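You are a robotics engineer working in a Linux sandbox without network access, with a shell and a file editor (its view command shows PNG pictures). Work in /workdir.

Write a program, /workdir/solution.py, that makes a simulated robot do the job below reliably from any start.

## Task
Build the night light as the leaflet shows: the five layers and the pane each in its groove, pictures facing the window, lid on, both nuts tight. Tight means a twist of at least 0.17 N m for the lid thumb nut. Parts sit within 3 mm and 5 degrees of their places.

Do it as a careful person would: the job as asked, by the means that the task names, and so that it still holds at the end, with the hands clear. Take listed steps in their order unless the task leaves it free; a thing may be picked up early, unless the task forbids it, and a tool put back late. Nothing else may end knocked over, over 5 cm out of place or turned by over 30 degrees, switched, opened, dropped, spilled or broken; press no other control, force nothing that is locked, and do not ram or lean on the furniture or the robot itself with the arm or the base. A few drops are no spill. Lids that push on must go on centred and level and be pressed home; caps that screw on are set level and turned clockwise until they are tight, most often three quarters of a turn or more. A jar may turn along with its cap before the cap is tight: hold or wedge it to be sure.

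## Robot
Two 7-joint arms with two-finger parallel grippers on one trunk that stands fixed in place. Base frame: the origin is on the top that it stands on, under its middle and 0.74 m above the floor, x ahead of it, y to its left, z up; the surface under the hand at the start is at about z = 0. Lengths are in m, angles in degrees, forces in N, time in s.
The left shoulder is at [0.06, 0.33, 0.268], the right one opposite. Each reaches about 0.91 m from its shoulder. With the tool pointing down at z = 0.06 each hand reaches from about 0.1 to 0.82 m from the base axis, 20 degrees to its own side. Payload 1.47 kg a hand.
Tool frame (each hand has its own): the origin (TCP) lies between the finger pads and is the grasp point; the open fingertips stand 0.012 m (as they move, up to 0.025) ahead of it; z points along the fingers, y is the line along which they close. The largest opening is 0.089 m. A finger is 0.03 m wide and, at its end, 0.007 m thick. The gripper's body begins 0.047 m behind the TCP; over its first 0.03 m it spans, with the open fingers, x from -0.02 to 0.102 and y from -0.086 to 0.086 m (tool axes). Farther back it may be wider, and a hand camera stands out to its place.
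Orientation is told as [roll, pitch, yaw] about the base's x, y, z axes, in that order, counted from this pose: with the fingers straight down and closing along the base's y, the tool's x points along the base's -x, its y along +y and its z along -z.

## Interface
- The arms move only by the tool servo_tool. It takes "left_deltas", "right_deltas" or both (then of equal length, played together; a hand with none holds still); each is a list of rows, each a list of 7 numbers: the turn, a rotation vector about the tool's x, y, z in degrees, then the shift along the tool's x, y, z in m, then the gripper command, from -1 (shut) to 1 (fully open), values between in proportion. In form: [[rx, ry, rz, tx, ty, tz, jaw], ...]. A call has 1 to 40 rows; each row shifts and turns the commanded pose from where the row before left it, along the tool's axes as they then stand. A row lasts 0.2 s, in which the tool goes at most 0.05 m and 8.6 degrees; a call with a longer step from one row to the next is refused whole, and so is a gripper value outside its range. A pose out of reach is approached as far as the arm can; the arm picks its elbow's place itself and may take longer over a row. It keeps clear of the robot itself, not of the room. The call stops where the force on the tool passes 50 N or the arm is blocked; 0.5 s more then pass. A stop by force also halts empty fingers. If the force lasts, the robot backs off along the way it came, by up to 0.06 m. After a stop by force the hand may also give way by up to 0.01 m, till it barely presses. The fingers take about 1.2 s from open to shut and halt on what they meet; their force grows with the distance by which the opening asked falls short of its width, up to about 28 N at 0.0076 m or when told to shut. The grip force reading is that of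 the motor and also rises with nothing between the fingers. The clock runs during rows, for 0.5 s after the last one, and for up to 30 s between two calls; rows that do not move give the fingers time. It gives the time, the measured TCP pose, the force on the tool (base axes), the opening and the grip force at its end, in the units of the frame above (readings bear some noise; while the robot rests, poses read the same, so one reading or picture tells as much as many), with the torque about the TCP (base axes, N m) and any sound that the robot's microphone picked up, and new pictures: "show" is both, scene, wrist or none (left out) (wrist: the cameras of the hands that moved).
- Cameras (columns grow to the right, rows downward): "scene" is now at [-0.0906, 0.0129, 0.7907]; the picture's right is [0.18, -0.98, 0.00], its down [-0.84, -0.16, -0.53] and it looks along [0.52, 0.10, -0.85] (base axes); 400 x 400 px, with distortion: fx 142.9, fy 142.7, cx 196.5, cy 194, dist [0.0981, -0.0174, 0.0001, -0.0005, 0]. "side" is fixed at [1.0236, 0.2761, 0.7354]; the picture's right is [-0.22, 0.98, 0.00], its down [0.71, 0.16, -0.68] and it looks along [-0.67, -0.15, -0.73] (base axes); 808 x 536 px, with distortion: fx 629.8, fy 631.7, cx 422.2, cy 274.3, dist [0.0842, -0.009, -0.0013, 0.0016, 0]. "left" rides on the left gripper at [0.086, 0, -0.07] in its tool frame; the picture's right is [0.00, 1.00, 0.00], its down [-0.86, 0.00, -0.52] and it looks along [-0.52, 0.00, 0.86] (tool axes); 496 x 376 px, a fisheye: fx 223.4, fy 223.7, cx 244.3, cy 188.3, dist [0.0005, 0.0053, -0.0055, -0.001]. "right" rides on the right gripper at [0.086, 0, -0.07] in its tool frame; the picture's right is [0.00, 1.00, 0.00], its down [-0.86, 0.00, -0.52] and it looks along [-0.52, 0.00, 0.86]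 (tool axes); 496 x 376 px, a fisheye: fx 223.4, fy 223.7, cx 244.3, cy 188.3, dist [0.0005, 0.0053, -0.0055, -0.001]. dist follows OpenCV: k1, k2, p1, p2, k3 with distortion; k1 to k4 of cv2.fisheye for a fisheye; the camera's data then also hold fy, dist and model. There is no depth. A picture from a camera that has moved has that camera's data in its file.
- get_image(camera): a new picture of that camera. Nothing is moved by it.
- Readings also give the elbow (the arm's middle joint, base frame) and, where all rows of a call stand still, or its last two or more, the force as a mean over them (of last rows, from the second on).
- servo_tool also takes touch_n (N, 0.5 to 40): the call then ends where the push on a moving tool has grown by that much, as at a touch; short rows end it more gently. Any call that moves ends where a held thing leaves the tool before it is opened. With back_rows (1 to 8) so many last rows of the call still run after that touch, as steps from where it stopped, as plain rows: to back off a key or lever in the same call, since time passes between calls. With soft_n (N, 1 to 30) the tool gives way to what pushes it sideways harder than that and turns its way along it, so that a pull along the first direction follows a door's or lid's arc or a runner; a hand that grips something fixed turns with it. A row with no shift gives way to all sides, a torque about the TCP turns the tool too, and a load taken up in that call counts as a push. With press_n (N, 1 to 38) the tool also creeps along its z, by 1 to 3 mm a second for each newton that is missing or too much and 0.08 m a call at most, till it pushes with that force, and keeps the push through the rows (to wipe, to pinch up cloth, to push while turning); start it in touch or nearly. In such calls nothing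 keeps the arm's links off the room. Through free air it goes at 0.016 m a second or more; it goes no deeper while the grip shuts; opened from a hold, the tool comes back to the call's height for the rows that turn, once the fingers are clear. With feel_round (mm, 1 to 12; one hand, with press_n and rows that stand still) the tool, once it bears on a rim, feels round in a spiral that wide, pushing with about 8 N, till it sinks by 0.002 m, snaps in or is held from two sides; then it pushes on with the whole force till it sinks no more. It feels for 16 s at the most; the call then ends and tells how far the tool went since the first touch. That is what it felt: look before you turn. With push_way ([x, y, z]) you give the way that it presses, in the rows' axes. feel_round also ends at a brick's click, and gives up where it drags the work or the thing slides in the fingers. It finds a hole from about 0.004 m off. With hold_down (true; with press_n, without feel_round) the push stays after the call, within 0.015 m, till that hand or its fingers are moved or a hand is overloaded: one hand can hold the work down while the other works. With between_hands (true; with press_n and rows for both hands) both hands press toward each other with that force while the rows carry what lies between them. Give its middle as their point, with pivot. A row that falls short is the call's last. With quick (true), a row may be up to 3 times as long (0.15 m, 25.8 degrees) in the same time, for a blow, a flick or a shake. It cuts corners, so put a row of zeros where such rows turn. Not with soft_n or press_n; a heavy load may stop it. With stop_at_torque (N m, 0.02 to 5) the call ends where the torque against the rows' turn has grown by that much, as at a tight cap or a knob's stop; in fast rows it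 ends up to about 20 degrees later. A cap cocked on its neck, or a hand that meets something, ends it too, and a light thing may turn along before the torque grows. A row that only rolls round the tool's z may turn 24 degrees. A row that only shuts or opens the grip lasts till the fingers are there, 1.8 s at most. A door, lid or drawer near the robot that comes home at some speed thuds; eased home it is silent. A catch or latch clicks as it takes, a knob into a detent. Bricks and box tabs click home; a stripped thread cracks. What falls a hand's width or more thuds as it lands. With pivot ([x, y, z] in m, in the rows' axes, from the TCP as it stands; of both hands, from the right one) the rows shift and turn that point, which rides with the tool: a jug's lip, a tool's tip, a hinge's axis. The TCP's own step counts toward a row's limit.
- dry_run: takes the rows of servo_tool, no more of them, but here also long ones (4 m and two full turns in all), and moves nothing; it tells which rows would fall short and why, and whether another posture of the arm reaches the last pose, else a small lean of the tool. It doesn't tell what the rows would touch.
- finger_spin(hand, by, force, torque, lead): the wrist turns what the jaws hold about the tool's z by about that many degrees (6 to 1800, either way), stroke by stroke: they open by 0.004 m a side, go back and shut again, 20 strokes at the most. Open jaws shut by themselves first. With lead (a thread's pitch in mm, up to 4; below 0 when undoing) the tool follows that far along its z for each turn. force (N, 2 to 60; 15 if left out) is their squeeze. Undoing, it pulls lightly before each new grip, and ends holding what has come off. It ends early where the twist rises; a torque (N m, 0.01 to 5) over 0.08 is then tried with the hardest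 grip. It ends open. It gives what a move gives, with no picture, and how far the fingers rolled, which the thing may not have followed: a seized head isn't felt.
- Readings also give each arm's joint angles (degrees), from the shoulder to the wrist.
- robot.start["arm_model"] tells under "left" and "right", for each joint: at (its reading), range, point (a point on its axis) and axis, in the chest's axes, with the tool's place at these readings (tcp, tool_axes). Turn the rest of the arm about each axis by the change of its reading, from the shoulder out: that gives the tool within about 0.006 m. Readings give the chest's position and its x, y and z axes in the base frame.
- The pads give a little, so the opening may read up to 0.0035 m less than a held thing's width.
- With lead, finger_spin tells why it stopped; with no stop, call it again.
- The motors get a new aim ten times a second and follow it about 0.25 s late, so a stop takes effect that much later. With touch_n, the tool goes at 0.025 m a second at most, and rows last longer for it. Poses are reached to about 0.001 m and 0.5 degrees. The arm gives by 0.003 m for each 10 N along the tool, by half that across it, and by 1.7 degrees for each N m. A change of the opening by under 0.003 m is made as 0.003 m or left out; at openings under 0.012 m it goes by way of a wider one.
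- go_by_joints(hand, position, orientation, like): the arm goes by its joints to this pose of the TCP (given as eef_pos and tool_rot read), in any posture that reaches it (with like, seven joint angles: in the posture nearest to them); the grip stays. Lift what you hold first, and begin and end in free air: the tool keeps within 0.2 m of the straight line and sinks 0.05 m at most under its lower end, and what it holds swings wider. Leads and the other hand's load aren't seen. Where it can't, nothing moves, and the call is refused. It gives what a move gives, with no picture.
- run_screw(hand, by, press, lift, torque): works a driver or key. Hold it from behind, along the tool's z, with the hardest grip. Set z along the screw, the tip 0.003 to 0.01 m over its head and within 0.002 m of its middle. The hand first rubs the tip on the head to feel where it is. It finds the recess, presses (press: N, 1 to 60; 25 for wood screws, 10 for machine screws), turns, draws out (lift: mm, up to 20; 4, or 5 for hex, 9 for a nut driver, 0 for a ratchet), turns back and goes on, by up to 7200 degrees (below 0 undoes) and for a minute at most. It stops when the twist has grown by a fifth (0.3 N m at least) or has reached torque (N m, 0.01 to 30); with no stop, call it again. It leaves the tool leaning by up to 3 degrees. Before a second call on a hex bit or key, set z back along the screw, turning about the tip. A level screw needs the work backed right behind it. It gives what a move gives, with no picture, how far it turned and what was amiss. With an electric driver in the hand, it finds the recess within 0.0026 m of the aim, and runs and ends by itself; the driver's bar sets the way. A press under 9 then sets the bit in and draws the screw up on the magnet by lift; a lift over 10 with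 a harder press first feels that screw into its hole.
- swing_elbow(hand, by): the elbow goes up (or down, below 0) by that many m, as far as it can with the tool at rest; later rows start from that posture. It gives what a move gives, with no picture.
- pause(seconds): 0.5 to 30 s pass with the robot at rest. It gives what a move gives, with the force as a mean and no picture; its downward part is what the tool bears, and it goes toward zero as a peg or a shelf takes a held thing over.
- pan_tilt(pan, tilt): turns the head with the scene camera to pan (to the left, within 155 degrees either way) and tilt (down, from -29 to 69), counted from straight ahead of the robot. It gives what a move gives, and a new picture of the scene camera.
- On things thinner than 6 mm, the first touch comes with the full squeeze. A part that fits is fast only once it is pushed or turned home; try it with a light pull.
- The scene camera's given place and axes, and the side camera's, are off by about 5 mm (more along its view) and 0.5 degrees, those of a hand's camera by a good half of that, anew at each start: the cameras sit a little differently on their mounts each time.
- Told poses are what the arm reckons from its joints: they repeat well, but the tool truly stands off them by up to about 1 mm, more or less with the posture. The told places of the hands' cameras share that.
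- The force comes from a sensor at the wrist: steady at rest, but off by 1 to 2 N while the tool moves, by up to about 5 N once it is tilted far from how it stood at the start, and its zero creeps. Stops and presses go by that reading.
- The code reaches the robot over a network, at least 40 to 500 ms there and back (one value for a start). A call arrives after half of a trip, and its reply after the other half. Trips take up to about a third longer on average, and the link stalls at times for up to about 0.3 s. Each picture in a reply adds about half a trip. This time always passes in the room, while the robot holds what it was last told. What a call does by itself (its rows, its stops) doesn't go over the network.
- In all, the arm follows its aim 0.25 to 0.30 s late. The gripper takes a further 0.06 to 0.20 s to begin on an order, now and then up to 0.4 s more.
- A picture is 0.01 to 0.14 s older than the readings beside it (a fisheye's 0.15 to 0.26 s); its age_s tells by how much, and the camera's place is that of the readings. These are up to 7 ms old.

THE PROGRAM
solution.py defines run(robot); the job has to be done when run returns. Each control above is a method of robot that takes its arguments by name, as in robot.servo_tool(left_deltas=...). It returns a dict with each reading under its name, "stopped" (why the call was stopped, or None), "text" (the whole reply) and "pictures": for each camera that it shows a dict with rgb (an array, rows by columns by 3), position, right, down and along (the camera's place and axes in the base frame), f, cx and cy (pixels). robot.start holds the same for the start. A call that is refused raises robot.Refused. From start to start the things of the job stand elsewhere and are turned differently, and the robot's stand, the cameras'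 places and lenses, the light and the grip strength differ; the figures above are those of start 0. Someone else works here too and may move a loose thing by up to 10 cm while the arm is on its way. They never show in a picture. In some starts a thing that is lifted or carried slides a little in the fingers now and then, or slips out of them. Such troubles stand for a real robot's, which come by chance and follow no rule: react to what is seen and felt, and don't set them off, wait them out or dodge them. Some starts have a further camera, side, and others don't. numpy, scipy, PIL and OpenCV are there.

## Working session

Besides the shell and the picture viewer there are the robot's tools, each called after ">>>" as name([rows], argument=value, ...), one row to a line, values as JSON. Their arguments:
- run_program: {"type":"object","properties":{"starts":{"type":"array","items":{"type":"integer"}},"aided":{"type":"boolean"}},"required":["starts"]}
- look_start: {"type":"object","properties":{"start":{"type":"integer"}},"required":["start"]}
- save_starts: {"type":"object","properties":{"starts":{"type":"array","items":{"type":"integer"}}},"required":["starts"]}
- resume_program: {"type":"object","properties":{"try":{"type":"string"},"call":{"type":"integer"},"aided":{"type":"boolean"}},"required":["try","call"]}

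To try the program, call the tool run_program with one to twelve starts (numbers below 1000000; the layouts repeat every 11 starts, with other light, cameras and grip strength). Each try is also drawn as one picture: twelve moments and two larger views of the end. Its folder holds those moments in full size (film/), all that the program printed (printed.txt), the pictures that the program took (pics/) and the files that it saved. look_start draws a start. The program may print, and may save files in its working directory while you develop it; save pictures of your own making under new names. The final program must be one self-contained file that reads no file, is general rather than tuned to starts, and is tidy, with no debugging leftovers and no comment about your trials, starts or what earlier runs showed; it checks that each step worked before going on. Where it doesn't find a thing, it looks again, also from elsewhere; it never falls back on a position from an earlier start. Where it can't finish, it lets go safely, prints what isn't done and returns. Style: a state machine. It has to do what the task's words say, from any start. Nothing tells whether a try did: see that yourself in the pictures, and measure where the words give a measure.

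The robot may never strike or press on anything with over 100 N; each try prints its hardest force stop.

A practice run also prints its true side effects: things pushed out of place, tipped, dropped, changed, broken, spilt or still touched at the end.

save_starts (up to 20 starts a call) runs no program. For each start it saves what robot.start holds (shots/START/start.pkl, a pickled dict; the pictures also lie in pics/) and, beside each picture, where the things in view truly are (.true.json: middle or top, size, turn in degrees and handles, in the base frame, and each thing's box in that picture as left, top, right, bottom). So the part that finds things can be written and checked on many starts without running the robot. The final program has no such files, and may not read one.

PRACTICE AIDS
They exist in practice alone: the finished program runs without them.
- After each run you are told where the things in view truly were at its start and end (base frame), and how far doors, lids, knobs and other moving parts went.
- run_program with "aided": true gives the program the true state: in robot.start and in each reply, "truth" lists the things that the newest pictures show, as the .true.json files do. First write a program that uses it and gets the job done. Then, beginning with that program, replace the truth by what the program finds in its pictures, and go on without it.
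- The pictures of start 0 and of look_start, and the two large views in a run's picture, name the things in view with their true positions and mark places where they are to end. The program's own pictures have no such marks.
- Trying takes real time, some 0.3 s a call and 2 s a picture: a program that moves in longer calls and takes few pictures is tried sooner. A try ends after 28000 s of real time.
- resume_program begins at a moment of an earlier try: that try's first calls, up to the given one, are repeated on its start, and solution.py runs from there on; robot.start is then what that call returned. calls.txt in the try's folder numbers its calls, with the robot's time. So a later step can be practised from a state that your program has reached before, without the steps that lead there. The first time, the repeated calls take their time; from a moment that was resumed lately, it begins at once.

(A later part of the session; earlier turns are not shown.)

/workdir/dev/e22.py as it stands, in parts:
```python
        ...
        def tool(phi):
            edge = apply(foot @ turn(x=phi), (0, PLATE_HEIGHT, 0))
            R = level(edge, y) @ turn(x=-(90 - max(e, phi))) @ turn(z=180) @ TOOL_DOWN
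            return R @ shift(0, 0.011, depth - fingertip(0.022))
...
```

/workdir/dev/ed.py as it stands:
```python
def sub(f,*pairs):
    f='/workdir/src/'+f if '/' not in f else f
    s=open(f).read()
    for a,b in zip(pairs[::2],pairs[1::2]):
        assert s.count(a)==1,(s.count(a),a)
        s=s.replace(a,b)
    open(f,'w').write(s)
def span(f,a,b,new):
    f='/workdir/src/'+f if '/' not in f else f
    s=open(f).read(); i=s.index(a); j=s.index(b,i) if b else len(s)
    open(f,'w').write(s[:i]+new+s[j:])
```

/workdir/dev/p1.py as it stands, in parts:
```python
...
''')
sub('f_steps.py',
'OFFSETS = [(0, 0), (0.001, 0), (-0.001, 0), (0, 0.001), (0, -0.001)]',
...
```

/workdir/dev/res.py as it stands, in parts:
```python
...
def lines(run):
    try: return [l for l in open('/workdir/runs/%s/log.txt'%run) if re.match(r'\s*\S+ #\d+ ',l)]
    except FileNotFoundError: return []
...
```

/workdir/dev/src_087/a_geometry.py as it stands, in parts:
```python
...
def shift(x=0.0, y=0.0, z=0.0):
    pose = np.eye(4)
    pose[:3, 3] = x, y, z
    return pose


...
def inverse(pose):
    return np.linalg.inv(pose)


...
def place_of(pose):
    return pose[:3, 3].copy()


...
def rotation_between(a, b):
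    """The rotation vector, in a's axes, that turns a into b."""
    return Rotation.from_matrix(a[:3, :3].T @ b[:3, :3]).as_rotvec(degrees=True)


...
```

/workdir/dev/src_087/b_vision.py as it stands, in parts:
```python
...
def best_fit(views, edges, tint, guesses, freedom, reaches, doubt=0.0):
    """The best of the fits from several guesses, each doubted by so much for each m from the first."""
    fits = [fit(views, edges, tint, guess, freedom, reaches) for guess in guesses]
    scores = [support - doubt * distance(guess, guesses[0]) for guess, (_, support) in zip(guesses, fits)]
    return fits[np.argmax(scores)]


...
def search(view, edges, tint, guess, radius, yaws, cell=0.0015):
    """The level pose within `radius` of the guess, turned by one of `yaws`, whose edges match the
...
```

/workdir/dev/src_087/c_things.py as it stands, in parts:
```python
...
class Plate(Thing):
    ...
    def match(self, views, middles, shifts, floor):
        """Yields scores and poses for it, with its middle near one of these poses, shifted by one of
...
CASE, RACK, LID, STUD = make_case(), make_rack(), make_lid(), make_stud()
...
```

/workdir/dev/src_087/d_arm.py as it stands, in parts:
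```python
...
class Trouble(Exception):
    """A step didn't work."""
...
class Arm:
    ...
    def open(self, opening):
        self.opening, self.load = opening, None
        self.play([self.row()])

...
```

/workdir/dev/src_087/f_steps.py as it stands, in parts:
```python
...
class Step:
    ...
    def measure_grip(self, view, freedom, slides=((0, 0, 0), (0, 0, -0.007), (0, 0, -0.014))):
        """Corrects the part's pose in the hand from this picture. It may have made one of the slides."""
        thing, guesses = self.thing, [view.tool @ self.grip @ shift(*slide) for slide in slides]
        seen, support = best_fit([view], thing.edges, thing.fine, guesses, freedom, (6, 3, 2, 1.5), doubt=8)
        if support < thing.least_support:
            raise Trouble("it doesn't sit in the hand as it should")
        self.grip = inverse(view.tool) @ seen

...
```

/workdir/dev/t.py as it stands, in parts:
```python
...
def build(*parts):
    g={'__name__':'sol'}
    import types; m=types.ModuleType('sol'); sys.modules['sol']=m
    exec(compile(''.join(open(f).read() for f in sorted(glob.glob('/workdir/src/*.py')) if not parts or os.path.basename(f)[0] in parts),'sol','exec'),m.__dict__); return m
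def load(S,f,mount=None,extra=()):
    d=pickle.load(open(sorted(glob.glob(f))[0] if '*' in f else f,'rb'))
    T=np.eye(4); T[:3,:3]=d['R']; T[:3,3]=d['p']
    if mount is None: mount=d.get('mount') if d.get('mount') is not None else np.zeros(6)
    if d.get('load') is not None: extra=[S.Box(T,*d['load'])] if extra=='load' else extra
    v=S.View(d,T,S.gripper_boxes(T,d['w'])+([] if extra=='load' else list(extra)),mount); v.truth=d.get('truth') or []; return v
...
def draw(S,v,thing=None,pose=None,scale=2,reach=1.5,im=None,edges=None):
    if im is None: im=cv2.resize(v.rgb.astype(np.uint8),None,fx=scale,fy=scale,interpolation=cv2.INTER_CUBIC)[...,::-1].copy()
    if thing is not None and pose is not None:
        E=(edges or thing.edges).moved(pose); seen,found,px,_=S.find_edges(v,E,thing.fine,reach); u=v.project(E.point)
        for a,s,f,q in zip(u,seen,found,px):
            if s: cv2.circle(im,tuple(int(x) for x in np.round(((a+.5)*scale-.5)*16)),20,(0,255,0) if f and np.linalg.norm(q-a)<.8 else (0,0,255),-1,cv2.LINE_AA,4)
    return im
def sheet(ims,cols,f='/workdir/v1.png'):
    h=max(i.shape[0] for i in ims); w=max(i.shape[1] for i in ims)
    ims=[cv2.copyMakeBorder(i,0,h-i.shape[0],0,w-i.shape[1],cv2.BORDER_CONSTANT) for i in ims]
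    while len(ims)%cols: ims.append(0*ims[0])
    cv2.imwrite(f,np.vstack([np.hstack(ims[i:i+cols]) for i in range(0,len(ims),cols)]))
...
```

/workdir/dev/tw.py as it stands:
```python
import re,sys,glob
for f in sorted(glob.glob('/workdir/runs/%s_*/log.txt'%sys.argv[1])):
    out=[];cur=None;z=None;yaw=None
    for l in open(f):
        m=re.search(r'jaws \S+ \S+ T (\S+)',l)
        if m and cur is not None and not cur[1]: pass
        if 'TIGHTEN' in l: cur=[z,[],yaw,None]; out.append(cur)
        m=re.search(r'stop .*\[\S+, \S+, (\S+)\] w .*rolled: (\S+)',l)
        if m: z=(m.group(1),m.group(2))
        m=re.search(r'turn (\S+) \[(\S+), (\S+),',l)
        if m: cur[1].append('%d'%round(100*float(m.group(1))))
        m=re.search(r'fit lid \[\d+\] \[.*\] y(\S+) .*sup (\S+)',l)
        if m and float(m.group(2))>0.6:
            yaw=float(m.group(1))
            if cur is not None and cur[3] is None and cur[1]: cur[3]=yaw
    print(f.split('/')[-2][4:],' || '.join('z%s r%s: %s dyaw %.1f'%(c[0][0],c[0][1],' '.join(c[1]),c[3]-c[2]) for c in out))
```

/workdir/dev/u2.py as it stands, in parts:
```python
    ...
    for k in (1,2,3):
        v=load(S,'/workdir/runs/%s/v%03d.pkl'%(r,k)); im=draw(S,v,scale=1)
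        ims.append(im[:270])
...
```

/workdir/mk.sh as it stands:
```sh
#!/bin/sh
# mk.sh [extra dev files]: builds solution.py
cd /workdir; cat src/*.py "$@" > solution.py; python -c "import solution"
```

>>> run_program(starts=[165,166,167,168,169,170,171,172,173,174,175,176])

```text
start 165: the program ran to its end; ended at 797 s after 378 calls; force stops 0; side effects: none; picture: runs/088_start165/film.png
truly, at the start (base frame, m): night light case middle [0.457, 0.146, 0.066], turned 177.0 degrees; sky layer middle [0.67, 0.134, 0.054], turned -180.0 degrees; mountain layer middle [0.67, 0.02, 0.054], turned -180.0 degrees; forest layer middle [0.67, 0.21, 0.054], turned -180.0 degrees; cottage layer middle [0.67, 0.058, 0.054], turned -180.0 degrees; meadow layer middle [0.67, 0.172, 0.054], turned -180.0 degrees; night light pane middle [0.67, 0.096, 0.054], turned -180.0 degrees; lamp lid middle [0.184, 0.079, 0.03], turned 168.0 degrees; lid thumb nut middle [0.246, 0.178, 0.013], turned 78.0 degrees; lid thumb nut middle [0.168, 0.195, 0.013], turned 78.0 degrees; night light leaflet middle [0.458, -0.155, 0.133], turned 172.0 degrees; lamp lid board middle [0.193, 0.123, 0.008], turned 168.0 degrees
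truly, at the end (base frame, m): night light case middle [0.458, 0.145, 0.066], turned 176.0 degrees; sky layer middle [0.455, 0.108, 0.062], turned 176.0 degrees; mountain layer middle [0.455, 0.122, 0.062], turned 176.0 degrees; forest layer middle [0.456, 0.138, 0.062], turned 176.0 degrees; cottage layer middle [0.459, 0.152, 0.062], turned 176.0 degrees; meadow layer middle [0.459, 0.168, 0.062], turned 176.0 degrees; night light pane middle [0.46, 0.182, 0.062], turned 176.0 degrees; lamp lid middle [0.458, 0.146, 0.126], turned -4.0 degrees; lid thumb nut middle [0.538, 0.14, 0.127], turned -124.0 degrees; lid thumb nut middle [0.377, 0.151, 0.127], turned 59.0 degrees; night light leaflet middle [0.458, -0.155, 0.133], turned 172.0 degrees

start 166: the program ran to its end; ended at 851 s after 404 calls; force stops 0; side effects: none; picture: runs/088_start166/film.png
truly, at the start (base frame, m): night light case middle [0.439, 0.173, 0.066], turned -179.0 degrees; sky layer middle [0.665, 0.138, 0.054], turned -179.0 degrees; mountain layer middle [0.667, 0.024, 0.054], turned -179.0 degrees; forest layer middle [0.664, 0.214, 0.054], turned -179.0 degrees; cottage layer middle [0.666, 0.062, 0.054], turned -179.0 degrees; meadow layer middle [0.664, 0.176, 0.054], turned -179.0 degrees; night light pane middle [0.666, 0.1, 0.054], turned -179.0 degrees; lamp lid middle [0.222, 0.099, 0.03], turned -179.0 degrees; lid thumb nut middle [0.261, 0.209, 0.013], turned 91.0 degrees; lid thumb nut middle [0.181, 0.208, 0.013], turned 91.0 degrees; night light leaflet middle [0.32, -0.144, 0.133], turned 171.0 degrees; lamp lid board middle [0.221, 0.144, 0.008], turned -179.0 degrees; layer rack middle [0.665, 0.119, 0.008], turned -179.0 degrees
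truly, at the end (base frame, m): night light case middle [0.44, 0.172, 0.066], turned 180.0 degrees; sky layer middle [0.44, 0.135, 0.062], turned 180.0 degrees; mountain layer middle [0.44, 0.15, 0.062], turned -180.0 degrees; forest layer middle [0.44, 0.165, 0.062], turned -180.0 degrees; cottage layer middle [0.44, 0.18, 0.062], turned -180.0 degrees; meadow layer middle [0.44, 0.195, 0.062], turned -180.0 degrees; night light pane middle [0.439, 0.211, 0.062], turned 180.0 degrees; lamp lid middle [0.44, 0.172, 0.126], turned 0.0 degrees; lid thumb nut middle [0.359, 0.172, 0.127], turned 75.0 degrees; lid thumb nut middle [0.521, 0.172, 0.127], turned -110.0 degrees; night light leaflet middle [0.32, -0.144, 0.133], turned 171.0 degrees
meadow layer, PICK: it slipped out of the fingers
first nut, PICK: it isn't where it was

start 167: the program ran to its end; ended at 765 s after 426 calls; force stops 0; side effects: none; picture: runs/088_start167/film.png
truly, at the start (base frame, m): night light case middle [0.456, 0.124, 0.066], turned 165.0 degrees; sky layer middle [0.67, 0.134, 0.054], turned -180.0 degrees; mountain layer middle [0.67, 0.02, 0.054], turned -180.0 degrees; forest layer middle [0.67, 0.21, 0.054], turned -180.0 degrees; cottage layer middle [0.67, 0.058, 0.054], turned -180.0 degrees; meadow layer middle [0.67, 0.172, 0.054], turned -180.0 degrees; night light pane middle [0.67, 0.096, 0.054], turned -180.0 degrees; lamp lid middle [0.166, 0.101, 0.03], turned 169.0 degrees; lid thumb nut middle [0.226, 0.201, 0.013], turned 79.0 degrees; lid thumb nut middle [0.148, 0.217, 0.013], turned 79.0 degrees; night light leaflet middle [0.355, -0.159, 0.133], turned 167.0 degrees; lamp lid board middle [0.175, 0.145, 0.008], turned 169.0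 degrees
truly, at the end (base frame, m): night light case middle [0.457, 0.124, 0.066], turned 164.0 degrees; sky layer middle [0.446, 0.087, 0.062], turned 164.0 degrees; mountain layer middle [0.45, 0.103, 0.062], turned 164.0 degrees; forest layer middle [0.455, 0.116, 0.062], turned 164.0 degrees; cottage layer middle [0.46, 0.131, 0.062], turned 164.0 degrees; meadow layer middle [0.464, 0.146, 0.062], turned 164.0 degrees; night light pane middle [0.468, 0.16, 0.062], turned 164.0 degrees; lamp lid middle [0.457, 0.124, 0.126], turned -16.0 degrees; lid thumb nut middle [0.535, 0.101, 0.127], turned -131.0 degrees; lid thumb nut middle [0.379, 0.146, 0.127], turned 44.0 degrees; night light leaflet middle [0.355, -0.159, 0.133], turned 167.0 degrees
meadow layer, PICK: it slipped out of the fingers
pane, AIM: it doesn't sit in the hand as it should

start 168: the program ran to its end; ended at 757 s after 429 calls; force stops 0; side effects: none; picture: runs/088_start168/film.png
truly, at the start (base frame, m): night light case middle [0.462, 0.128, 0.066], turned -162.0 degrees; sky layer middle [0.67, 0.138, 0.054], turned -179.0 degrees; mountain layer middle [0.672, 0.024, 0.054], turned -179.0 degrees; forest layer middle [0.668, 0.214, 0.054], turned -179.0 degrees; cottage layer middle [0.671, 0.062, 0.054], turned -179.0 degrees; meadow layer middle [0.669, 0.176, 0.054], turned -179.0 degrees; night light pane middle [0.671, 0.1, 0.054], turned -179.0 degrees; lamp lid middle [0.24, 0.124, 0.03], turned -174.0 degrees; lid thumb nut middle [0.268, 0.238, 0.013], turned 96.0 degrees; lid thumb nut middle [0.189, 0.229, 0.013], turned 96.0 degrees; night light leaflet middle [0.418, -0.148, 0.133], turned -177.0 degrees; lamp lid board middle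 [0.235, 0.169, 0.008], turned -174.0 degrees
truly, at the end (base frame, m): night light case middle [0.463, 0.127, 0.066], turned -164.0 degrees; sky layer middle [0.474, 0.091, 0.062], turned -164.0 degrees; mountain layer middle [0.47, 0.106, 0.062], turned -164.0 degrees; forest layer middle [0.464, 0.12, 0.062], turned -164.0 degrees; cottage layer middle [0.462, 0.135, 0.062], turned -164.0 degrees; meadow layer middle [0.456, 0.149, 0.062], turned -164.0 degrees; night light pane middle [0.452, 0.163, 0.062], turned -164.0 degrees; lamp lid middle [0.464, 0.127, 0.126], turned 16.0 degrees; lid thumb nut middle [0.541, 0.15, 0.127], turned -80.0 degrees; lid thumb nut middle [0.385, 0.105, 0.127], turned 93.0 degrees; night light leaflet middle [0.418, -0.148, 0.133], turned -177.0 degrees
mountain layer, PICK: it slipped out of the fingers
meadow layer, PICK: it slipped out of the fingers

start 169: the program ran to its end; ended at 874 s after 401 calls; force stops 0; side effects: none; picture: runs/088_start169/film.png
truly, at the start (base frame, m): night light case middle [0.453, 0.132, 0.066], turned 150.0 degrees; sky layer middle [0.67, 0.134, 0.054], turned -180.0 degrees; mountain layer middle [0.67, 0.02, 0.054], turned -180.0 degrees; forest layer middle [0.67, 0.21, 0.054], turned -180.0 degrees; cottage layer middle [0.67, 0.058, 0.054], turned -180.0 degrees; meadow layer middle [0.67, 0.172, 0.054], turned -180.0 degrees; night light pane middle [0.67, 0.096, 0.054], turned -180.0 degrees; lamp lid middle [0.206, 0.102, 0.03], turned -171.0 degrees; lid thumb nut middle [0.228, 0.217, 0.013], turned 99.0 degrees; lid thumb nut middle [0.149, 0.204, 0.013], turned 99.0 degrees; night light leaflet middle [0.421, -0.16, 0.133], turned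 180.0 degrees; lamp lid board middle [0.199, 0.147, 0.008], turned -171.0 degrees; layer rack middle [0.67, 0.115, 0.008], turned -180.0 degrees
truly, at the end (base frame, m): night light case middle [0.451, 0.13, 0.066], turned 147.0 degrees; sky layer middle [0.431, 0.097, 0.062], turned 147.0 degrees; mountain layer middle [0.439, 0.111, 0.062], turned 147.0 degrees; forest layer middle [0.448, 0.123, 0.062], turned 147.0 degrees; cottage layer middle [0.455, 0.135, 0.062], turned 147.0 degrees; meadow layer middle [0.463, 0.148, 0.062], turned 147.0 degrees; night light pane middle [0.47, 0.161, 0.062], turned 147.0 degrees; lamp lid middle [0.451, 0.13, 0.126], turned -33.0 degrees; lid thumb nut middle [0.519, 0.086, 0.127], turned -124.0 degrees; lid thumb nut middle [0.383, 0.173, 0.127], turned 54.0 degrees; night light leaflet middle [0.421, -0.16, 0.133], turned 180.0 degrees

start 170: the program ran to its end; ended at 742 s after 379 calls; force stops 0; side effects: none; picture: runs/088_start170/film.png
truly, at the start (base frame, m): night light case middle [0.449, 0.146, 0.066], turned -167.0 degrees; sky layer middle [0.67, 0.134, 0.054], turned 180.0 degrees; mountain layer middle [0.67, 0.02, 0.054], turned -180.0 degrees; forest layer middle [0.67, 0.21, 0.054], turned 180.0 degrees; cottage layer middle [0.67, 0.058, 0.054], turned 180.0 degrees; meadow layer middle [0.67, 0.172, 0.054], turned 180.0 degrees; night light pane middle [0.67, 0.096, 0.054], turned 180.0 degrees; lamp lid middle [0.18, 0.067, 0.03], turned 171.0 degrees; lid thumb nut middle [0.237, 0.17, 0.013], turned 81.0 degrees; lid thumb nut middle [0.157, 0.182, 0.013], turned 81.0 degrees; night light leaflet middle [0.495, -0.162, 0.133], turned 171.0 degrees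; lamp lid board middle [0.187, 0.112, 0.008], turned 171.0 degrees
truly, at the end (base frame, m): night light case middle [0.45, 0.145, 0.066], turned -168.0 degrees; sky layer middle [0.458, 0.108, 0.062], turned -168.0 degrees; mountain layer middle [0.454, 0.122, 0.062], turned -168.0 degrees; forest layer middle [0.452, 0.137, 0.062], turned -168.0 degrees; cottage layer middle [0.448, 0.152, 0.062], turned -168.0 degrees; meadow layer middle [0.445, 0.166, 0.062], turned -168.0 degrees; night light pane middle [0.442, 0.182, 0.062], turned -168.0 degrees; lamp lid middle [0.45, 0.145, 0.126], turned 12.0 degrees; lid thumb nut middle [0.529, 0.161, 0.127], turned -115.0 degrees; lid thumb nut middle [0.371, 0.128, 0.127], turned 76.0 degrees; night light leaflet middle [0.495, -0.162, 0.133], turned 171.0 degrees

start 171: the program ran to its end; ended at 1218 s after 817 calls; force stops 0; side effects: none; picture: runs/088_start171/film.png
truly, at the start (base frame, m): night light case middle [0.457, 0.167, 0.066], turned 176.0 degrees; sky layer middle [0.67, 0.134, 0.054], turned 180.0 degrees; mountain layer middle [0.67, 0.02, 0.054], turned -180.0 degrees; forest layer middle [0.67, 0.21, 0.054], turned 180.0 degrees; cottage layer middle [0.67, 0.058, 0.054], turned 180.0 degrees; meadow layer middle [0.67, 0.172, 0.054], turned 180.0 degrees; night light pane middle [0.67, 0.096, 0.054], turned 180.0 degrees; lamp lid middle [0.229, 0.093, 0.03], turned -165.0 degrees; lid thumb nut middle [0.24, 0.209, 0.013], turned 105.0 degrees; lid thumb nut middle [0.162, 0.189, 0.013], turned 105.0 degrees; night light leaflet middle [0.404, -0.16, 0.133], turned 179.0 degrees; lamp lid board middle [0.218, 0.136, 0.008], turned -165.0 degrees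; layer rack middle [0.67, 0.115, 0.008], turned 180.0 degrees
truly, at the end (base frame, m): night light case middle [0.459, 0.17, 0.066], turned 176.0 degrees; sky layer middle [0.456, 0.132, 0.062], turned 176.0 degrees; mountain layer middle [0.457, 0.148, 0.062], turned 176.0 degrees; forest layer middle [0.458, 0.162, 0.062], turned 176.0 degrees; cottage layer middle [0.46, 0.177, 0.062], turned 176.0 degrees; meadow layer middle [0.46, 0.192, 0.062], turned 176.0 degrees; night light pane middle [0.461, 0.207, 0.062], turned 176.0 degrees; lamp lid middle [0.459, 0.17, 0.126], turned -4.0 degrees; lid thumb nut middle [0.378, 0.175, 0.127], turned 49.0 degrees; lid thumb nut middle [0.54, 0.164, 0.127], turned -87.0 degrees; night light leaflet middle [0.404, -0.16, 0.133], turned 179.0 degrees
sky layer, PICK: it slipped out of the fingers
sky layer, PICK: it slipped out of the fingers
sky layer, RIGHT: it slipped out of the fingers
first nut, PICK: it slipped out of the fingers
first nut, RIGHT: the right hand has no room to right it
second nut, FIND: the right hand finds no nut within its reach

start 172: the program ran to its end; ended at 762 s after 369 calls; force stops 0; side effects: none; picture: runs/088_start172/film.png
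truly, at the start (base frame, m): night light case middle [0.435, 0.118, 0.066], turned 178.0 degrees; sky layer middle [0.67, 0.134, 0.054], turned -180.0 degrees; mountain layer middle [0.67, 0.02, 0.054], turned -180.0 degrees; forest layer middle [0.67, 0.21, 0.054], turned -180.0 degrees; cottage layer middle [0.67, 0.058, 0.054], turned -180.0 degrees; meadow layer middle [0.67, 0.172, 0.054], turned -180.0 degrees; night light pane middle [0.67, 0.096, 0.054], turned -180.0 degrees; lamp lid middle [0.182, 0.103, 0.03], turned 166.0 degrees; lid thumb nut middle [0.247, 0.201, 0.013], turned 76.0 degrees; lid thumb nut middle [0.169, 0.22, 0.013], turned 76.0 degrees; night light leaflet middle [0.407, -0.156, 0.133], turned -179.0 degrees; lamp lid board middle [0.193, 0.147, 0.008], turned 166.0 degrees; layer rack middle [0.67, 0.115, 0.008], turned -180.0 degrees
truly, at the end (base frame, m): night light case middle [0.435, 0.116, 0.066], turned 177.0 degrees; sky layer middle [0.432, 0.079, 0.062], turned 177.0 degrees; mountain layer middle [0.434, 0.094, 0.062], turned 177.0 degrees; forest layer middle [0.435, 0.109, 0.062], turned 177.0 degrees; cottage layer middle [0.435, 0.124, 0.062], turned 177.0 degrees; meadow layer middle [0.436, 0.139, 0.062], turned 177.0 degrees; night light pane middle [0.438, 0.154, 0.062], turned 177.0 degrees; lamp lid middle [0.435, 0.116, 0.126], turned -3.0 degrees; lid thumb nut middle [0.354, 0.121, 0.127], turned 47.0 degrees; lid thumb nut middle [0.516, 0.112, 0.127], turned -131.0 degrees; night light leaflet middle [0.407, -0.156, 0.133], turned -179.0 degrees

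start 173: the program ran to its end; ended at 975 s after 486 calls; force stops 0; side effects: none; picture: runs/088_start173/film.png
truly, at the start (base frame, m): night light case middle [0.446, 0.155, 0.066], turned -167.0 degrees; sky layer middle [0.652, 0.13, 0.054], turned -176.0 degrees; mountain layer middle [0.661, 0.017, 0.054], turned -176.0 degrees; forest layer middle [0.646, 0.206, 0.054], turned -176.0 degrees; cottage layer middle [0.658, 0.055, 0.054], turned -176.0 degrees; meadow layer middle [0.649, 0.168, 0.054], turned -176.0 degrees; night light pane middle [0.655, 0.093, 0.054], turned -176.0 degrees; lamp lid middle [0.192, 0.085, 0.03], turned 168.0 degrees; lid thumb nut middle [0.255, 0.184, 0.013], turned 78.0 degrees; lid thumb nut middle [0.177, 0.201, 0.013], turned 78.0 degrees; night light leaflet middle [0.381, -0.151, 0.133], turned -179.0 degrees; lamp lid board middle [0.202, 0.129, 0.008], turned 168.0 degrees; layer rack middle [0.653, 0.112, 0.008], turned -176.0 degrees
truly, at the end (base frame, m): night light case middle [0.447, 0.156, 0.066], turned -171.0 degrees; sky layer middle [0.452, 0.119, 0.062], turned -171.0 degrees; mountain layer middle [0.451, 0.134, 0.062], turned -171.0 degrees; forest layer middle [0.448, 0.149, 0.062], turned -171.0 degrees; cottage layer middle [0.445, 0.163, 0.062], turned -171.0 degrees; meadow layer middle [0.443, 0.178, 0.062], turned -171.0 degrees; night light pane middle [0.442, 0.193, 0.062], turned -171.0 degrees; lamp lid middle [0.447, 0.155, 0.126], turned 9.0 degrees; lid thumb nut middle [0.367, 0.143, 0.127], turned 52.0 degrees; lid thumb nut middle [0.527, 0.169, 0.127], turned -108.0 degrees; night light leaflet middle [0.381, -0.151, 0.133], turned -179.0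 degrees
lid, PICK: it slipped out of the fingers
second nut, PICK: it slipped out of the fingers

start 174: the program ran to its end; ended at 1097 s after 576 calls; force stops 0; side effects: none; picture: runs/088_start174/film.png
truly, at the start (base frame, m): night light case middle [0.451, 0.111, 0.066], turned 155.0 degrees; sky layer middle [0.67, 0.134, 0.054], turned -180.0 degrees; mountain layer middle [0.67, 0.02, 0.054], turned -180.0 degrees; forest layer middle [0.67, 0.21, 0.054], turned -180.0 degrees; cottage layer middle [0.67, 0.058, 0.054], turned -180.0 degrees; meadow layer middle [0.67, 0.172, 0.054], turned -180.0 degrees; night light pane middle [0.67, 0.096, 0.054], turned -180.0 degrees; lamp lid middle [0.183, 0.108, 0.03], turned 173.0 degrees; lid thumb nut middle [0.237, 0.212, 0.013], turned 83.0 degrees; lid thumb nut middle [0.158, 0.222, 0.013], turned 83.0 degrees; night light leaflet middle [0.307, -0.126, 0.133], turned 178.0 degrees; lamp lid board middle [0.189, 0.152, 0.008], turned 173.0 degrees; layer rack middle [0.67, 0.115, 0.008], turned -180.0 degrees
truly, at the end (base frame, m): night light case middle [0.446, 0.114, 0.066], turned 154.0 degrees; sky layer middle [0.43, 0.08, 0.062], turned 154.0 degrees; mountain layer middle [0.437, 0.093, 0.062], turned 154.0 degrees; forest layer middle [0.443, 0.107, 0.062], turned 154.0 degrees; cottage layer middle [0.45, 0.121, 0.062], turned 154.0 degrees; meadow layer middle [0.457, 0.134, 0.062], turned 154.0 degrees; night light pane middle [0.463, 0.148, 0.062], turned 154.0 degrees; lamp lid middle [0.446, 0.114, 0.126], turned -26.0 degrees; lid thumb nut middle [0.374, 0.15, 0.127], turned -64.0 degrees; lid thumb nut middle [0.519, 0.078, 0.127], turned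 -141.0 degrees; night light leaflet middle [0.307, -0.126, 0.133], turned 178.0 degrees
first nut, PICK: it slipped out of the fingers
second nut, PICK: it slipped out of the fingers
second nut, RIGHT: the right hand has no room to right it
second nut, RIGHT: it slipped out of the fingers

start 175: the program ran to its end; ended at 769 s after 390 calls; force stops 0; side effects: none; picture: runs/088_start175/film.png
truly, at the start (base frame, m): night light case middle [0.432, 0.175, 0.066], turned -179.0 degrees; sky layer middle [0.67, 0.134, 0.054], turned -180.0 degrees; mountain layer middle [0.67, 0.02, 0.054], turned -180.0 degrees; forest layer middle [0.67, 0.21, 0.054], turned -180.0 degrees; cottage layer middle [0.67, 0.058, 0.054], turned -180.0 degrees; meadow layer middle [0.67, 0.172, 0.054], turned -180.0 degrees; night light pane middle [0.67, 0.096, 0.054], turned -180.0 degrees; lamp lid middle [0.185, 0.081, 0.03], turned 168.0 degrees; lid thumb nut middle [0.247, 0.18, 0.013], turned 78.0 degrees; lid thumb nut middle [0.169, 0.197, 0.013], turned 78.0 degrees; night light leaflet middle [0.495, -0.138, 0.133], turned 173.0 degrees; lamp lid board middle [0.195, 0.125, 0.008], turned 168.0 degrees
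truly, at the end (base frame, m): night light case middle [0.432, 0.174, 0.066], turned -180.0 degrees; sky layer middle [0.432, 0.137, 0.062], turned -180.0 degrees; mountain layer middle [0.432, 0.152, 0.062], turned -180.0 degrees; forest layer middle [0.433, 0.167, 0.062], turned -180.0 degrees; cottage layer middle [0.432, 0.182, 0.062], turned -180.0 degrees; meadow layer middle [0.432, 0.197, 0.062], turned -180.0 degrees; night light pane middle [0.432, 0.212, 0.062], turned -180.0 degrees; lamp lid middle [0.432, 0.174, 0.126], turned 1.0 degrees; lid thumb nut middle [0.351, 0.174, 0.127], turned 59.0 degrees; lid thumb nut middle [0.513, 0.175, 0.127], turned -118.0 degrees; night light leaflet middle [0.495, -0.138, 0.133], turned 173.0 degrees

start 176: the program ran to its end; ended at 733 s after 383 calls; force stops 0; side effects: none; picture: runs/088_start176/film.png
truly, at the start (base frame, m): night light case middle [0.457, 0.146, 0.066], turned 177.0 degrees; sky layer middle [0.67, 0.134, 0.054], turned -180.0 degrees; mountain layer middle [0.67, 0.02, 0.054], turned -180.0 degrees; forest layer middle [0.67, 0.21, 0.054], turned -180.0 degrees; cottage layer middle [0.67, 0.058, 0.054], turned -180.0 degrees; meadow layer middle [0.67, 0.172, 0.054], turned -180.0 degrees; night light pane middle [0.67, 0.096, 0.054], turned -180.0 degrees; lamp lid middle [0.184, 0.079, 0.03], turned 168.0 degrees; lid thumb nut middle [0.246, 0.178, 0.013], turned 78.0 degrees; lid thumb nut middle [0.168, 0.195, 0.013], turned 78.0 degrees; night light leaflet middle [0.458, -0.155, 0.133], turned 172.0 degrees; lamp lid board middle [0.193, 0.123, 0.008], turned 168.0 degrees; layer rack middle [0.67, 0.115, 0.008], turned -180.0 degrees
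truly, at the end (base frame, m): night light case middle [0.457, 0.146, 0.066], turned 176.0 degrees; sky layer middle [0.454, 0.108, 0.062], turned 176.0 degrees; mountain layer middle [0.456, 0.123, 0.062], turned 176.0 degrees; forest layer middle [0.457, 0.139, 0.062], turned 176.0 degrees; cottage layer middle [0.456, 0.153, 0.062], turned 176.0 degrees; meadow layer middle [0.459, 0.168, 0.062], turned 176.0 degrees; night light pane middle [0.459, 0.183, 0.062], turned 176.0 degrees; lamp lid middle [0.457, 0.145, 0.126], turned -3.0 degrees; lid thumb nut middle [0.376, 0.151, 0.127], turned 47.0 degrees; lid thumb nut middle [0.538, 0.14, 0.127], turned -130.0 degrees; night light leaflet middle [0.458, -0.155, 0.133], turned 172.0 degrees
```

```bash
cd /workdir && python dev/tw.py 088 | cut -c1-170; for r in 085_start163 088_start167; do grep -B5 -A12 "TROUBLE it doesn't sit" runs/$r/log.txt | grep -E "fit pane|TROUBLE|grip" | cut -c1-120; done; grep -B22 "TROUBLE the right hand finds no nut" runs/088_start171/log.txt | grep -E "fit nut|TROUBLE" | cut -c1-110 | tail -8; grep -A30 "TROUBLE the right hand finds no nut" runs/088_start171/log.txt | grep -E "fit nut" | head -3 | cut -c1-110
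```

```text
start165 z0.0 r532.0: 15 18 22 33 32 dyaw -1.1 || z0.0 r511.0: -1 -5 12 16 21 21 23 26 dyaw -0.2
start166 z-0.01 r532.0: 22 25 34 30 dyaw -0.5 || z-0.02 r566.0: 13 10 23 21 28 29 dyaw -0.2
start167 z0.0 r523.0: 3 -7 13 13 19 16 26 27 dyaw -0.7 || z0.01 r529.0: 2 -3 2 7 18 20 25 30 27 dyaw -0.1
start168 z0.0 r524.0: 12 11 13 15 23 31 29 dyaw -1.4 || z-0.01 r512.0: -2 -6 17 10 18 18 21 31 34 dyaw -1.1
start169 z-0.01 r530.0: -2 -8 5 7 16 15 22 27 23 dyaw -0.7 || z-0.01 r547.0: 5 10 25 27 25 dyaw -2.1
start170 z-0.01 r555.0: 18 17 25 26 dyaw -1.4 || z-0.02 r534.0: 15 14 24 29 33 dyaw -0.2
start171 z0.01 r530.0: 15 23 27 34 28 dyaw 0.4 || z0.02 r542.0: 21 25 24 28 dyaw 0.1
start172 z-0.01 r544.0: 18 19 27 29 dyaw -1.1 || z-0.01 r539.0: 0 -8 3 10 15 4 9 12 30 32 dyaw -0.5
start173 z0.0 r516.0: 1 -3 3 14 13 15 25 27 30 dyaw -3.5 || z-0.01 r547.0: -1 -3 -1 13 17 17 25 24 dyaw -0.7
start174 z0.01 r512.0: 2 -9 6 15 16 20 25 30 dyaw -0.8 || z0.02 r531.0: 12 16 25 24 37 dyaw -0.7
start175 z-0.01 r543.0: 20 12 23 26 31 dyaw -0.8 || z-0.01 r525.0: 8 23 22 34 28 dyaw -0.4
start176 z-0.01 r547.0: 20 14 24 25 dyaw -0.9 || z-0.02 r538.0: -3 -5 -9 10 13 13 19 25 26 23 dyaw 0.0
 361.5 #201     fit pane [33] [467.6 145.6 228.8] y-24.8 r[-0.1 -0.1] sup 0.68 
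 361.5 #201     fit pane [33] [466.6 145.9 221.8] y-24.7 r[-0.1 -0.1] sup 0.56 
 361.5 #201     fit pane [33] [465.6 146.2 214.8] y-24.7 r[-0.1 -0.1] sup 0.38 
 361.5 #201 TROUBLE it doesn't sit in the hand as it should -> AIM
 369.7 #208     fit pane [35] [468.3 145.4 228.3] y-24.7 r[-0.1 -0.1] sup 0.71 
 369.7 #208     fit pane [35] [467.4 145.5 221.3] y-24.6 r[-0.1 -0. ] sup 0.56 
 369.7 #208     fit pane [35] [466.5 145.7 214.3] y-24.5 r[-0.1  0.6] sup 0.62 
 369.7 #208     grip [ 0.1  -0.13  6.8 ] [-0.01  0.    0.06]
 298.0 #225     fit pane [35] [466.2 160.8 228. ] y-15.0 r[-0.2 -0.2] sup 0.68 
 298.0 #225     fit pane [35] [465.  160.9 221. ] y-15.1 r[-0.2 -0.2] sup 0.50 
 298.0 #225     fit pane [35] [463.7 161.  214. ] y-15.1 r[-0.2 -0.2] sup 0.38 
 298.0 #225 TROUBLE it doesn't sit in the hand as it should -> AIM
 303.3 #232     fit pane [37] [466.2 160.8 227.7] y-15.0 r[-0.  -0.3] sup 0.71 
 303.3 #232     fit pane [37] [464.9 160.8 220.7] y-15.0 r[ 0.  -0.3] sup 0.38 
 303.3 #232     fit pane [37] [466.3 160.  213.7] y-14.6 r[-0.  -0.2] sup 0.62 
 303.3 #232     grip [-0.62  0.15  7.2 ] [ 0.   -0.    0.01]
 874.3 #547     fit nut [68] [455.9 334.6  19. ] y-0.0 r[0. 0.] sup 0.56 
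 874.3 #554     fit nut [70] [456.1 335.5  19. ] y-0.0 r[0. 0.] sup 0.62 
 874.3 #562     fit nut [72] [162.1 188.9  19. ] y-0.0 r[0. 0.] sup 0.62 
 880.3 #567     fit nut [79] [42.1 68.9 19. ] y-0.0 r[0. 0.] sup 0.00 
 885.0 #571     fit nut [80] [454.5 346.9  19. ] y-0.0 r[0. 0.] sup 0.77 
 891.3 #584     fit nut [81] [454.6 334.9  19. ] y-0.0 r[0. 0.] sup 0.47 
 898.7 #596     fit nut [82] [454.  334.8  19. ] y-0.0 r[0. 0.] sup 0.53 
 929.5 #669 TROUBLE the right hand finds no nut within its reach -> FIND
 943.0 #675     fit nut [73] [162.1 188.2  19. ] y-0.0 r[0. 0.] sup 0.97 
 947.8 #680     fit nut [87] [42.1 68.2 19. ] y-0.0 r[0. 0.] sup 0.00 
 947.8 #680     fit nut [84] [454.1 346.   19. ] y-0.0 r[0. 0.] sup 0.69 
```

```bash
cd /workdir/dev && python - <<'E'
import glob,re,collections
D=collections.defaultdict(list)
for f in sorted(glob.glob('/workdir/runs/0[5-9]*/log.txt')):
    if not re.search(r'/(051|059|077|080|085|088)_',f): continue
    state=None; best={}
    for l in open(f):
        m=re.match(r'\s*\S+ #\d+ (\S.*) ([A-Z_]+)$',l)
        if m and 'TROUBLE' not in l: state=m.group(2)
        m=re.search(r'fit ([a-z ]+) \[([\d, ]+)\].*sup (\S+)',l)
        if m and state in('AIM','CHECK','PICK'): k=(m.group(1),state,m.group(2)); best[k]=max(best.get(k,0),float(m.group(3)))
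        if m: last=(m.group(1),float(m.group(3)))
        if l.strip().endswith(' PICK') and 'TROUBLE' not in l: D[last[0],'FIND'].append((last[1],f[23:-8]))
    for k,v in best.items(): D[k[:2]].append((v,f[23:-8]))
for k,v in sorted(D.items()):
    v.sort(); print(k,len(v),'med',v[len(v)//2][0],' '.join('%.2f/%s'%x for x in v[:7]))
E
```

```text
('case', 'AIM') 856 med 0.92 0.73/127 0.77/174 0.78/1052 0.78/1062 0.78/127 0.78/171 0.78/74
('case', 'CHECK') 391 med 0.93 0.58/127 0.86/1058 0.86/1062 0.86/152 0.87/1062 0.87/160 0.87/59
('cottage layer', 'AIM') 65 med 1.0 0.83/167 0.96/69 0.97/141 0.97/154 0.97/156 0.98/56 0.98/75
('cottage layer', 'CHECK') 65 med 1.0 0.91/167 0.96/161 0.96/176 0.96/74 0.98/1052 0.99/59 0.99/63
('cottage layer', 'FIND') 67 med 1.0 0.78/152 0.86/152 0.86/160 0.86/56 0.99/1055 1.00/1001 1.00/1001
('forest layer', 'AIM') 65 med 1.0 0.82/56 0.83/154 0.95/141 0.95/69 0.96/176 0.96/57 0.97/143
('forest layer', 'CHECK') 65 med 1.0 0.96/63 0.97/161 0.98/174 0.99/152 0.99/155 0.99/163 0.99/68
('forest layer', 'FIND') 69 med 1.0 0.78/1052 0.78/1058 0.78/156 0.83/174 0.86/143 0.86/152 0.86/163
('hole', 'AIM') 125 med 1.0 0.44/159 0.44/160 0.56/1052 0.62/164 0.69/163 0.69/163 0.69/59
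('hole', 'PICK') 155 med 1.0 0.38/162 0.50/162 0.56/162 0.62/171 0.62/174 0.69/171 0.69/171
('lid', 'AIM') 197 med 0.9 0.14/59 0.15/59 0.16/59 0.27/70 0.29/70 0.32/70 0.45/143
('lid', 'CHECK') 199 med 0.94 0.62/55 0.82/63 0.84/152 0.84/171 0.87/75 0.88/154 0.88/56
('lid', 'FIND') 68 med 0.9 0.79/59 0.81/147 0.83/1058 0.83/171 0.83/69 0.84/169 0.84/55
('lid', 'PICK') 68 med 0.91 0.82/157 0.83/146 0.83/174 0.83/69 0.85/156 0.86/168 0.86/71
('meadow layer', 'AIM') 64 med 1.0 0.96/153 0.96/156 0.96/166 0.96/55 0.96/69 0.97/154 0.97/74
('meadow layer', 'CHECK') 64 med 1.0 0.94/161 0.99/146 1.00/1001 1.00/1001 1.00/1052 1.00/1055 1.00/1058
('meadow layer', 'FIND') 69 med 1.0 0.78/152 0.84/171 0.86/152 0.86/160 0.99/56 1.00/1001 1.00/1001
('mountain layer', 'AIM') 65 med 1.0 0.81/74 0.83/167 0.83/69 0.94/160 0.96/161 0.98/1052 0.98/59
('mountain layer', 'CHECK') 65 med 1.0 0.83/63 0.84/62 0.87/74 0.91/161 0.94/56 0.94/59 0.96/167
('mountain layer', 'FIND') 68 med 1.0 0.86/152 0.86/152 0.86/160 0.86/169 0.86/56 1.00/1001 1.00/1001
('nut', 'CHECK') 254 med 0.81 0.50/1062 0.50/153 0.53/141 0.56/147 0.59/1052 0.59/148 0.59/59
('nut', 'FIND') 172 med 1.0 0.59/171 0.62/174 0.69/171 0.75/148 0.75/162 0.75/59 0.78/174
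('nut', 'PICK') 172 med 0.97 0.00/1055 0.00/1062 0.00/143 0.00/148 0.00/152 0.00/166 0.00/65
('pane', 'AIM') 67 med 1.0 0.68/163 0.68/167 0.71/163 0.71/167 0.86/1001 0.86/148 0.86/159
('pane', 'CHECK') 65 med 1.0 0.88/1052 0.99/151 0.99/161 0.99/167 0.99/56 0.99/59 1.00/1001
('pane', 'FIND') 66 med 1.0 0.98/151 0.99/1052 0.99/1058 1.00/1001 1.00/1001 1.00/1055 1.00/1062
('sky layer', 'AIM') 66 med 1.0 0.82/153 0.83/167 0.83/74 0.96/141 0.96/69 0.97/56 1.00/1001
('sky layer', 'CHECK') 67 med 1.0 0.00/61 0.86/167 0.89/161 0.93/68 0.97/59 0.97/62 0.98/52
('sky layer', 'FIND') 72 med 1.0 0.78/127 0.78/160 1.00/1001 1.00/1001 1.00/1052 1.00/1055 1.00/1058
('stud', 'AIM') 125 med 1.0 0.69/163 0.81/158 0.88/146 0.88/151 0.88/165 0.88/175 0.88/60
```

```bash
cd /workdir/dev && python - <<'E'
from ed import *
sub('f_steps.py','''        if support < thing.least_support:
            raise Trouble("it doesn't sit''','''        if support < 0.6:
            raise Trouble("it doesn't sit''')
import glob,re
v=[]
for f in sorted(glob.glob('/workdir/runs/0[5-9]*/log.txt')):
    state=None
    for l in open(f):
        m=re.match(r'\s*\S+ #\d+ (\S.*) ([A-Z_]+)$',l)
        if m and 'TROUBLE' not in l: state=m.group(2)
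        m=re.search(r'fit nut \[(\d+)\].*sup (\S+)',l)
        if m and state=='CHECK': v.append((float(m.group(2)),f[14:-8],int(m.group(1))))
v.sort(); print(len(v),v[:12])
from t import *
S=build('a','b','c'); ims=[]
for run in ('051_start59','059_start70'):
    for l in open('/workdir/runs/%s/log.txt'%run):
        m=re.search(r'fit lid \[(\d+)\].*sup (\S+)',l)
        if m and float(m.group(2))<0.35:
            w=load(S,'/workdir/runs/%s/v%03d.pkl'%(run,int(m.group(1))))
            if w.tool[2,3]>0.19: continue
            g=w.tool@S.shift(0,0,0.033)@S.TOOL_DOWN
            p,s=S.best_fit([w],S.LID.edges,S.LID.fine,[g@S.shift(z=z) for z in (0,-.007,-.014)],(5,1,5,.3,.3,.5),(6,3,2,1.5),8); print(run,m.group(1),S.place_of(S.inverse(w.tool)@p)*1000,S.rotation_between(g,p),round(s,2))
            im=draw(S,w,S.LID,p,1)
    ims.append(im)
sheet(ims,2)
E
```

```text
138 [(0.78, '080_start156', 52), (0.78, '085_start161', 51), (0.81, '059_start66', 50), (0.81, '059_start74', 50), (0.81, '080_start150', 58), (0.81, '080_start154', 56), (0.81, '088_start171', 76), (0.84, '051_start62', 50), (0.84, '077_start1052', 50), (0.84, '077_start1062', 58), (0.84, '080_start152', 55), (0.84, '080_start153', 52)]
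051_start59 45 [-1.72  0.23 44.13] [-0.13  0.39 -0.01] 0.87
051_start59 47 [-1.61  0.14 46.61] [-0.09  0.55 -0.03] 1.0
051_start59 49 [-1.84  0.14 48.63] [-0.04  0.64 -0.01] 0.98
059_start70 46 [-0.03  0.21 41.83] [ 0.11 -0.53  0.07] 0.9
059_start70 48 [ 0.33  0.24 42.06] [ 0.02 -0.37  0.03] 0.9
059_start70 50 [-0.02  0.12 41.89] [ 0.09 -0.47  0.03] 0.9
```

```bash
cd /workdir && ./mk.sh && cp -r src dev/src_089 && python -m py_compile solution.py && wc -l solution.py && awk 'length>112' solution.py; grep -nE "debug|DEBUG|_log|truth|TRUTH|pickle|[^.f] open\(|start [0-9]|trial" solution.py; grep -n "print(" solution.py; python -m pyflakes solution.py 2>&1 | head -3; md5sum solution.py
```

```text
1708 solution.py
1631:            print(f"The {self.name} may not be tight: the twist only read {max(self.twists):.2f} N m.")
1669:        print(f"{step.name}, {state.name}: {trouble}")
1690:        print(f"Other plates are in the way of the fallen {self.steps[0].name}, so they go in first.")
1701:            print("Not done:", ", ".join(step.name for step in self.steps))
python3.13: No module named pyflakes
c0afdf3445d980ddc52dd469be757d2f  solution.py
```

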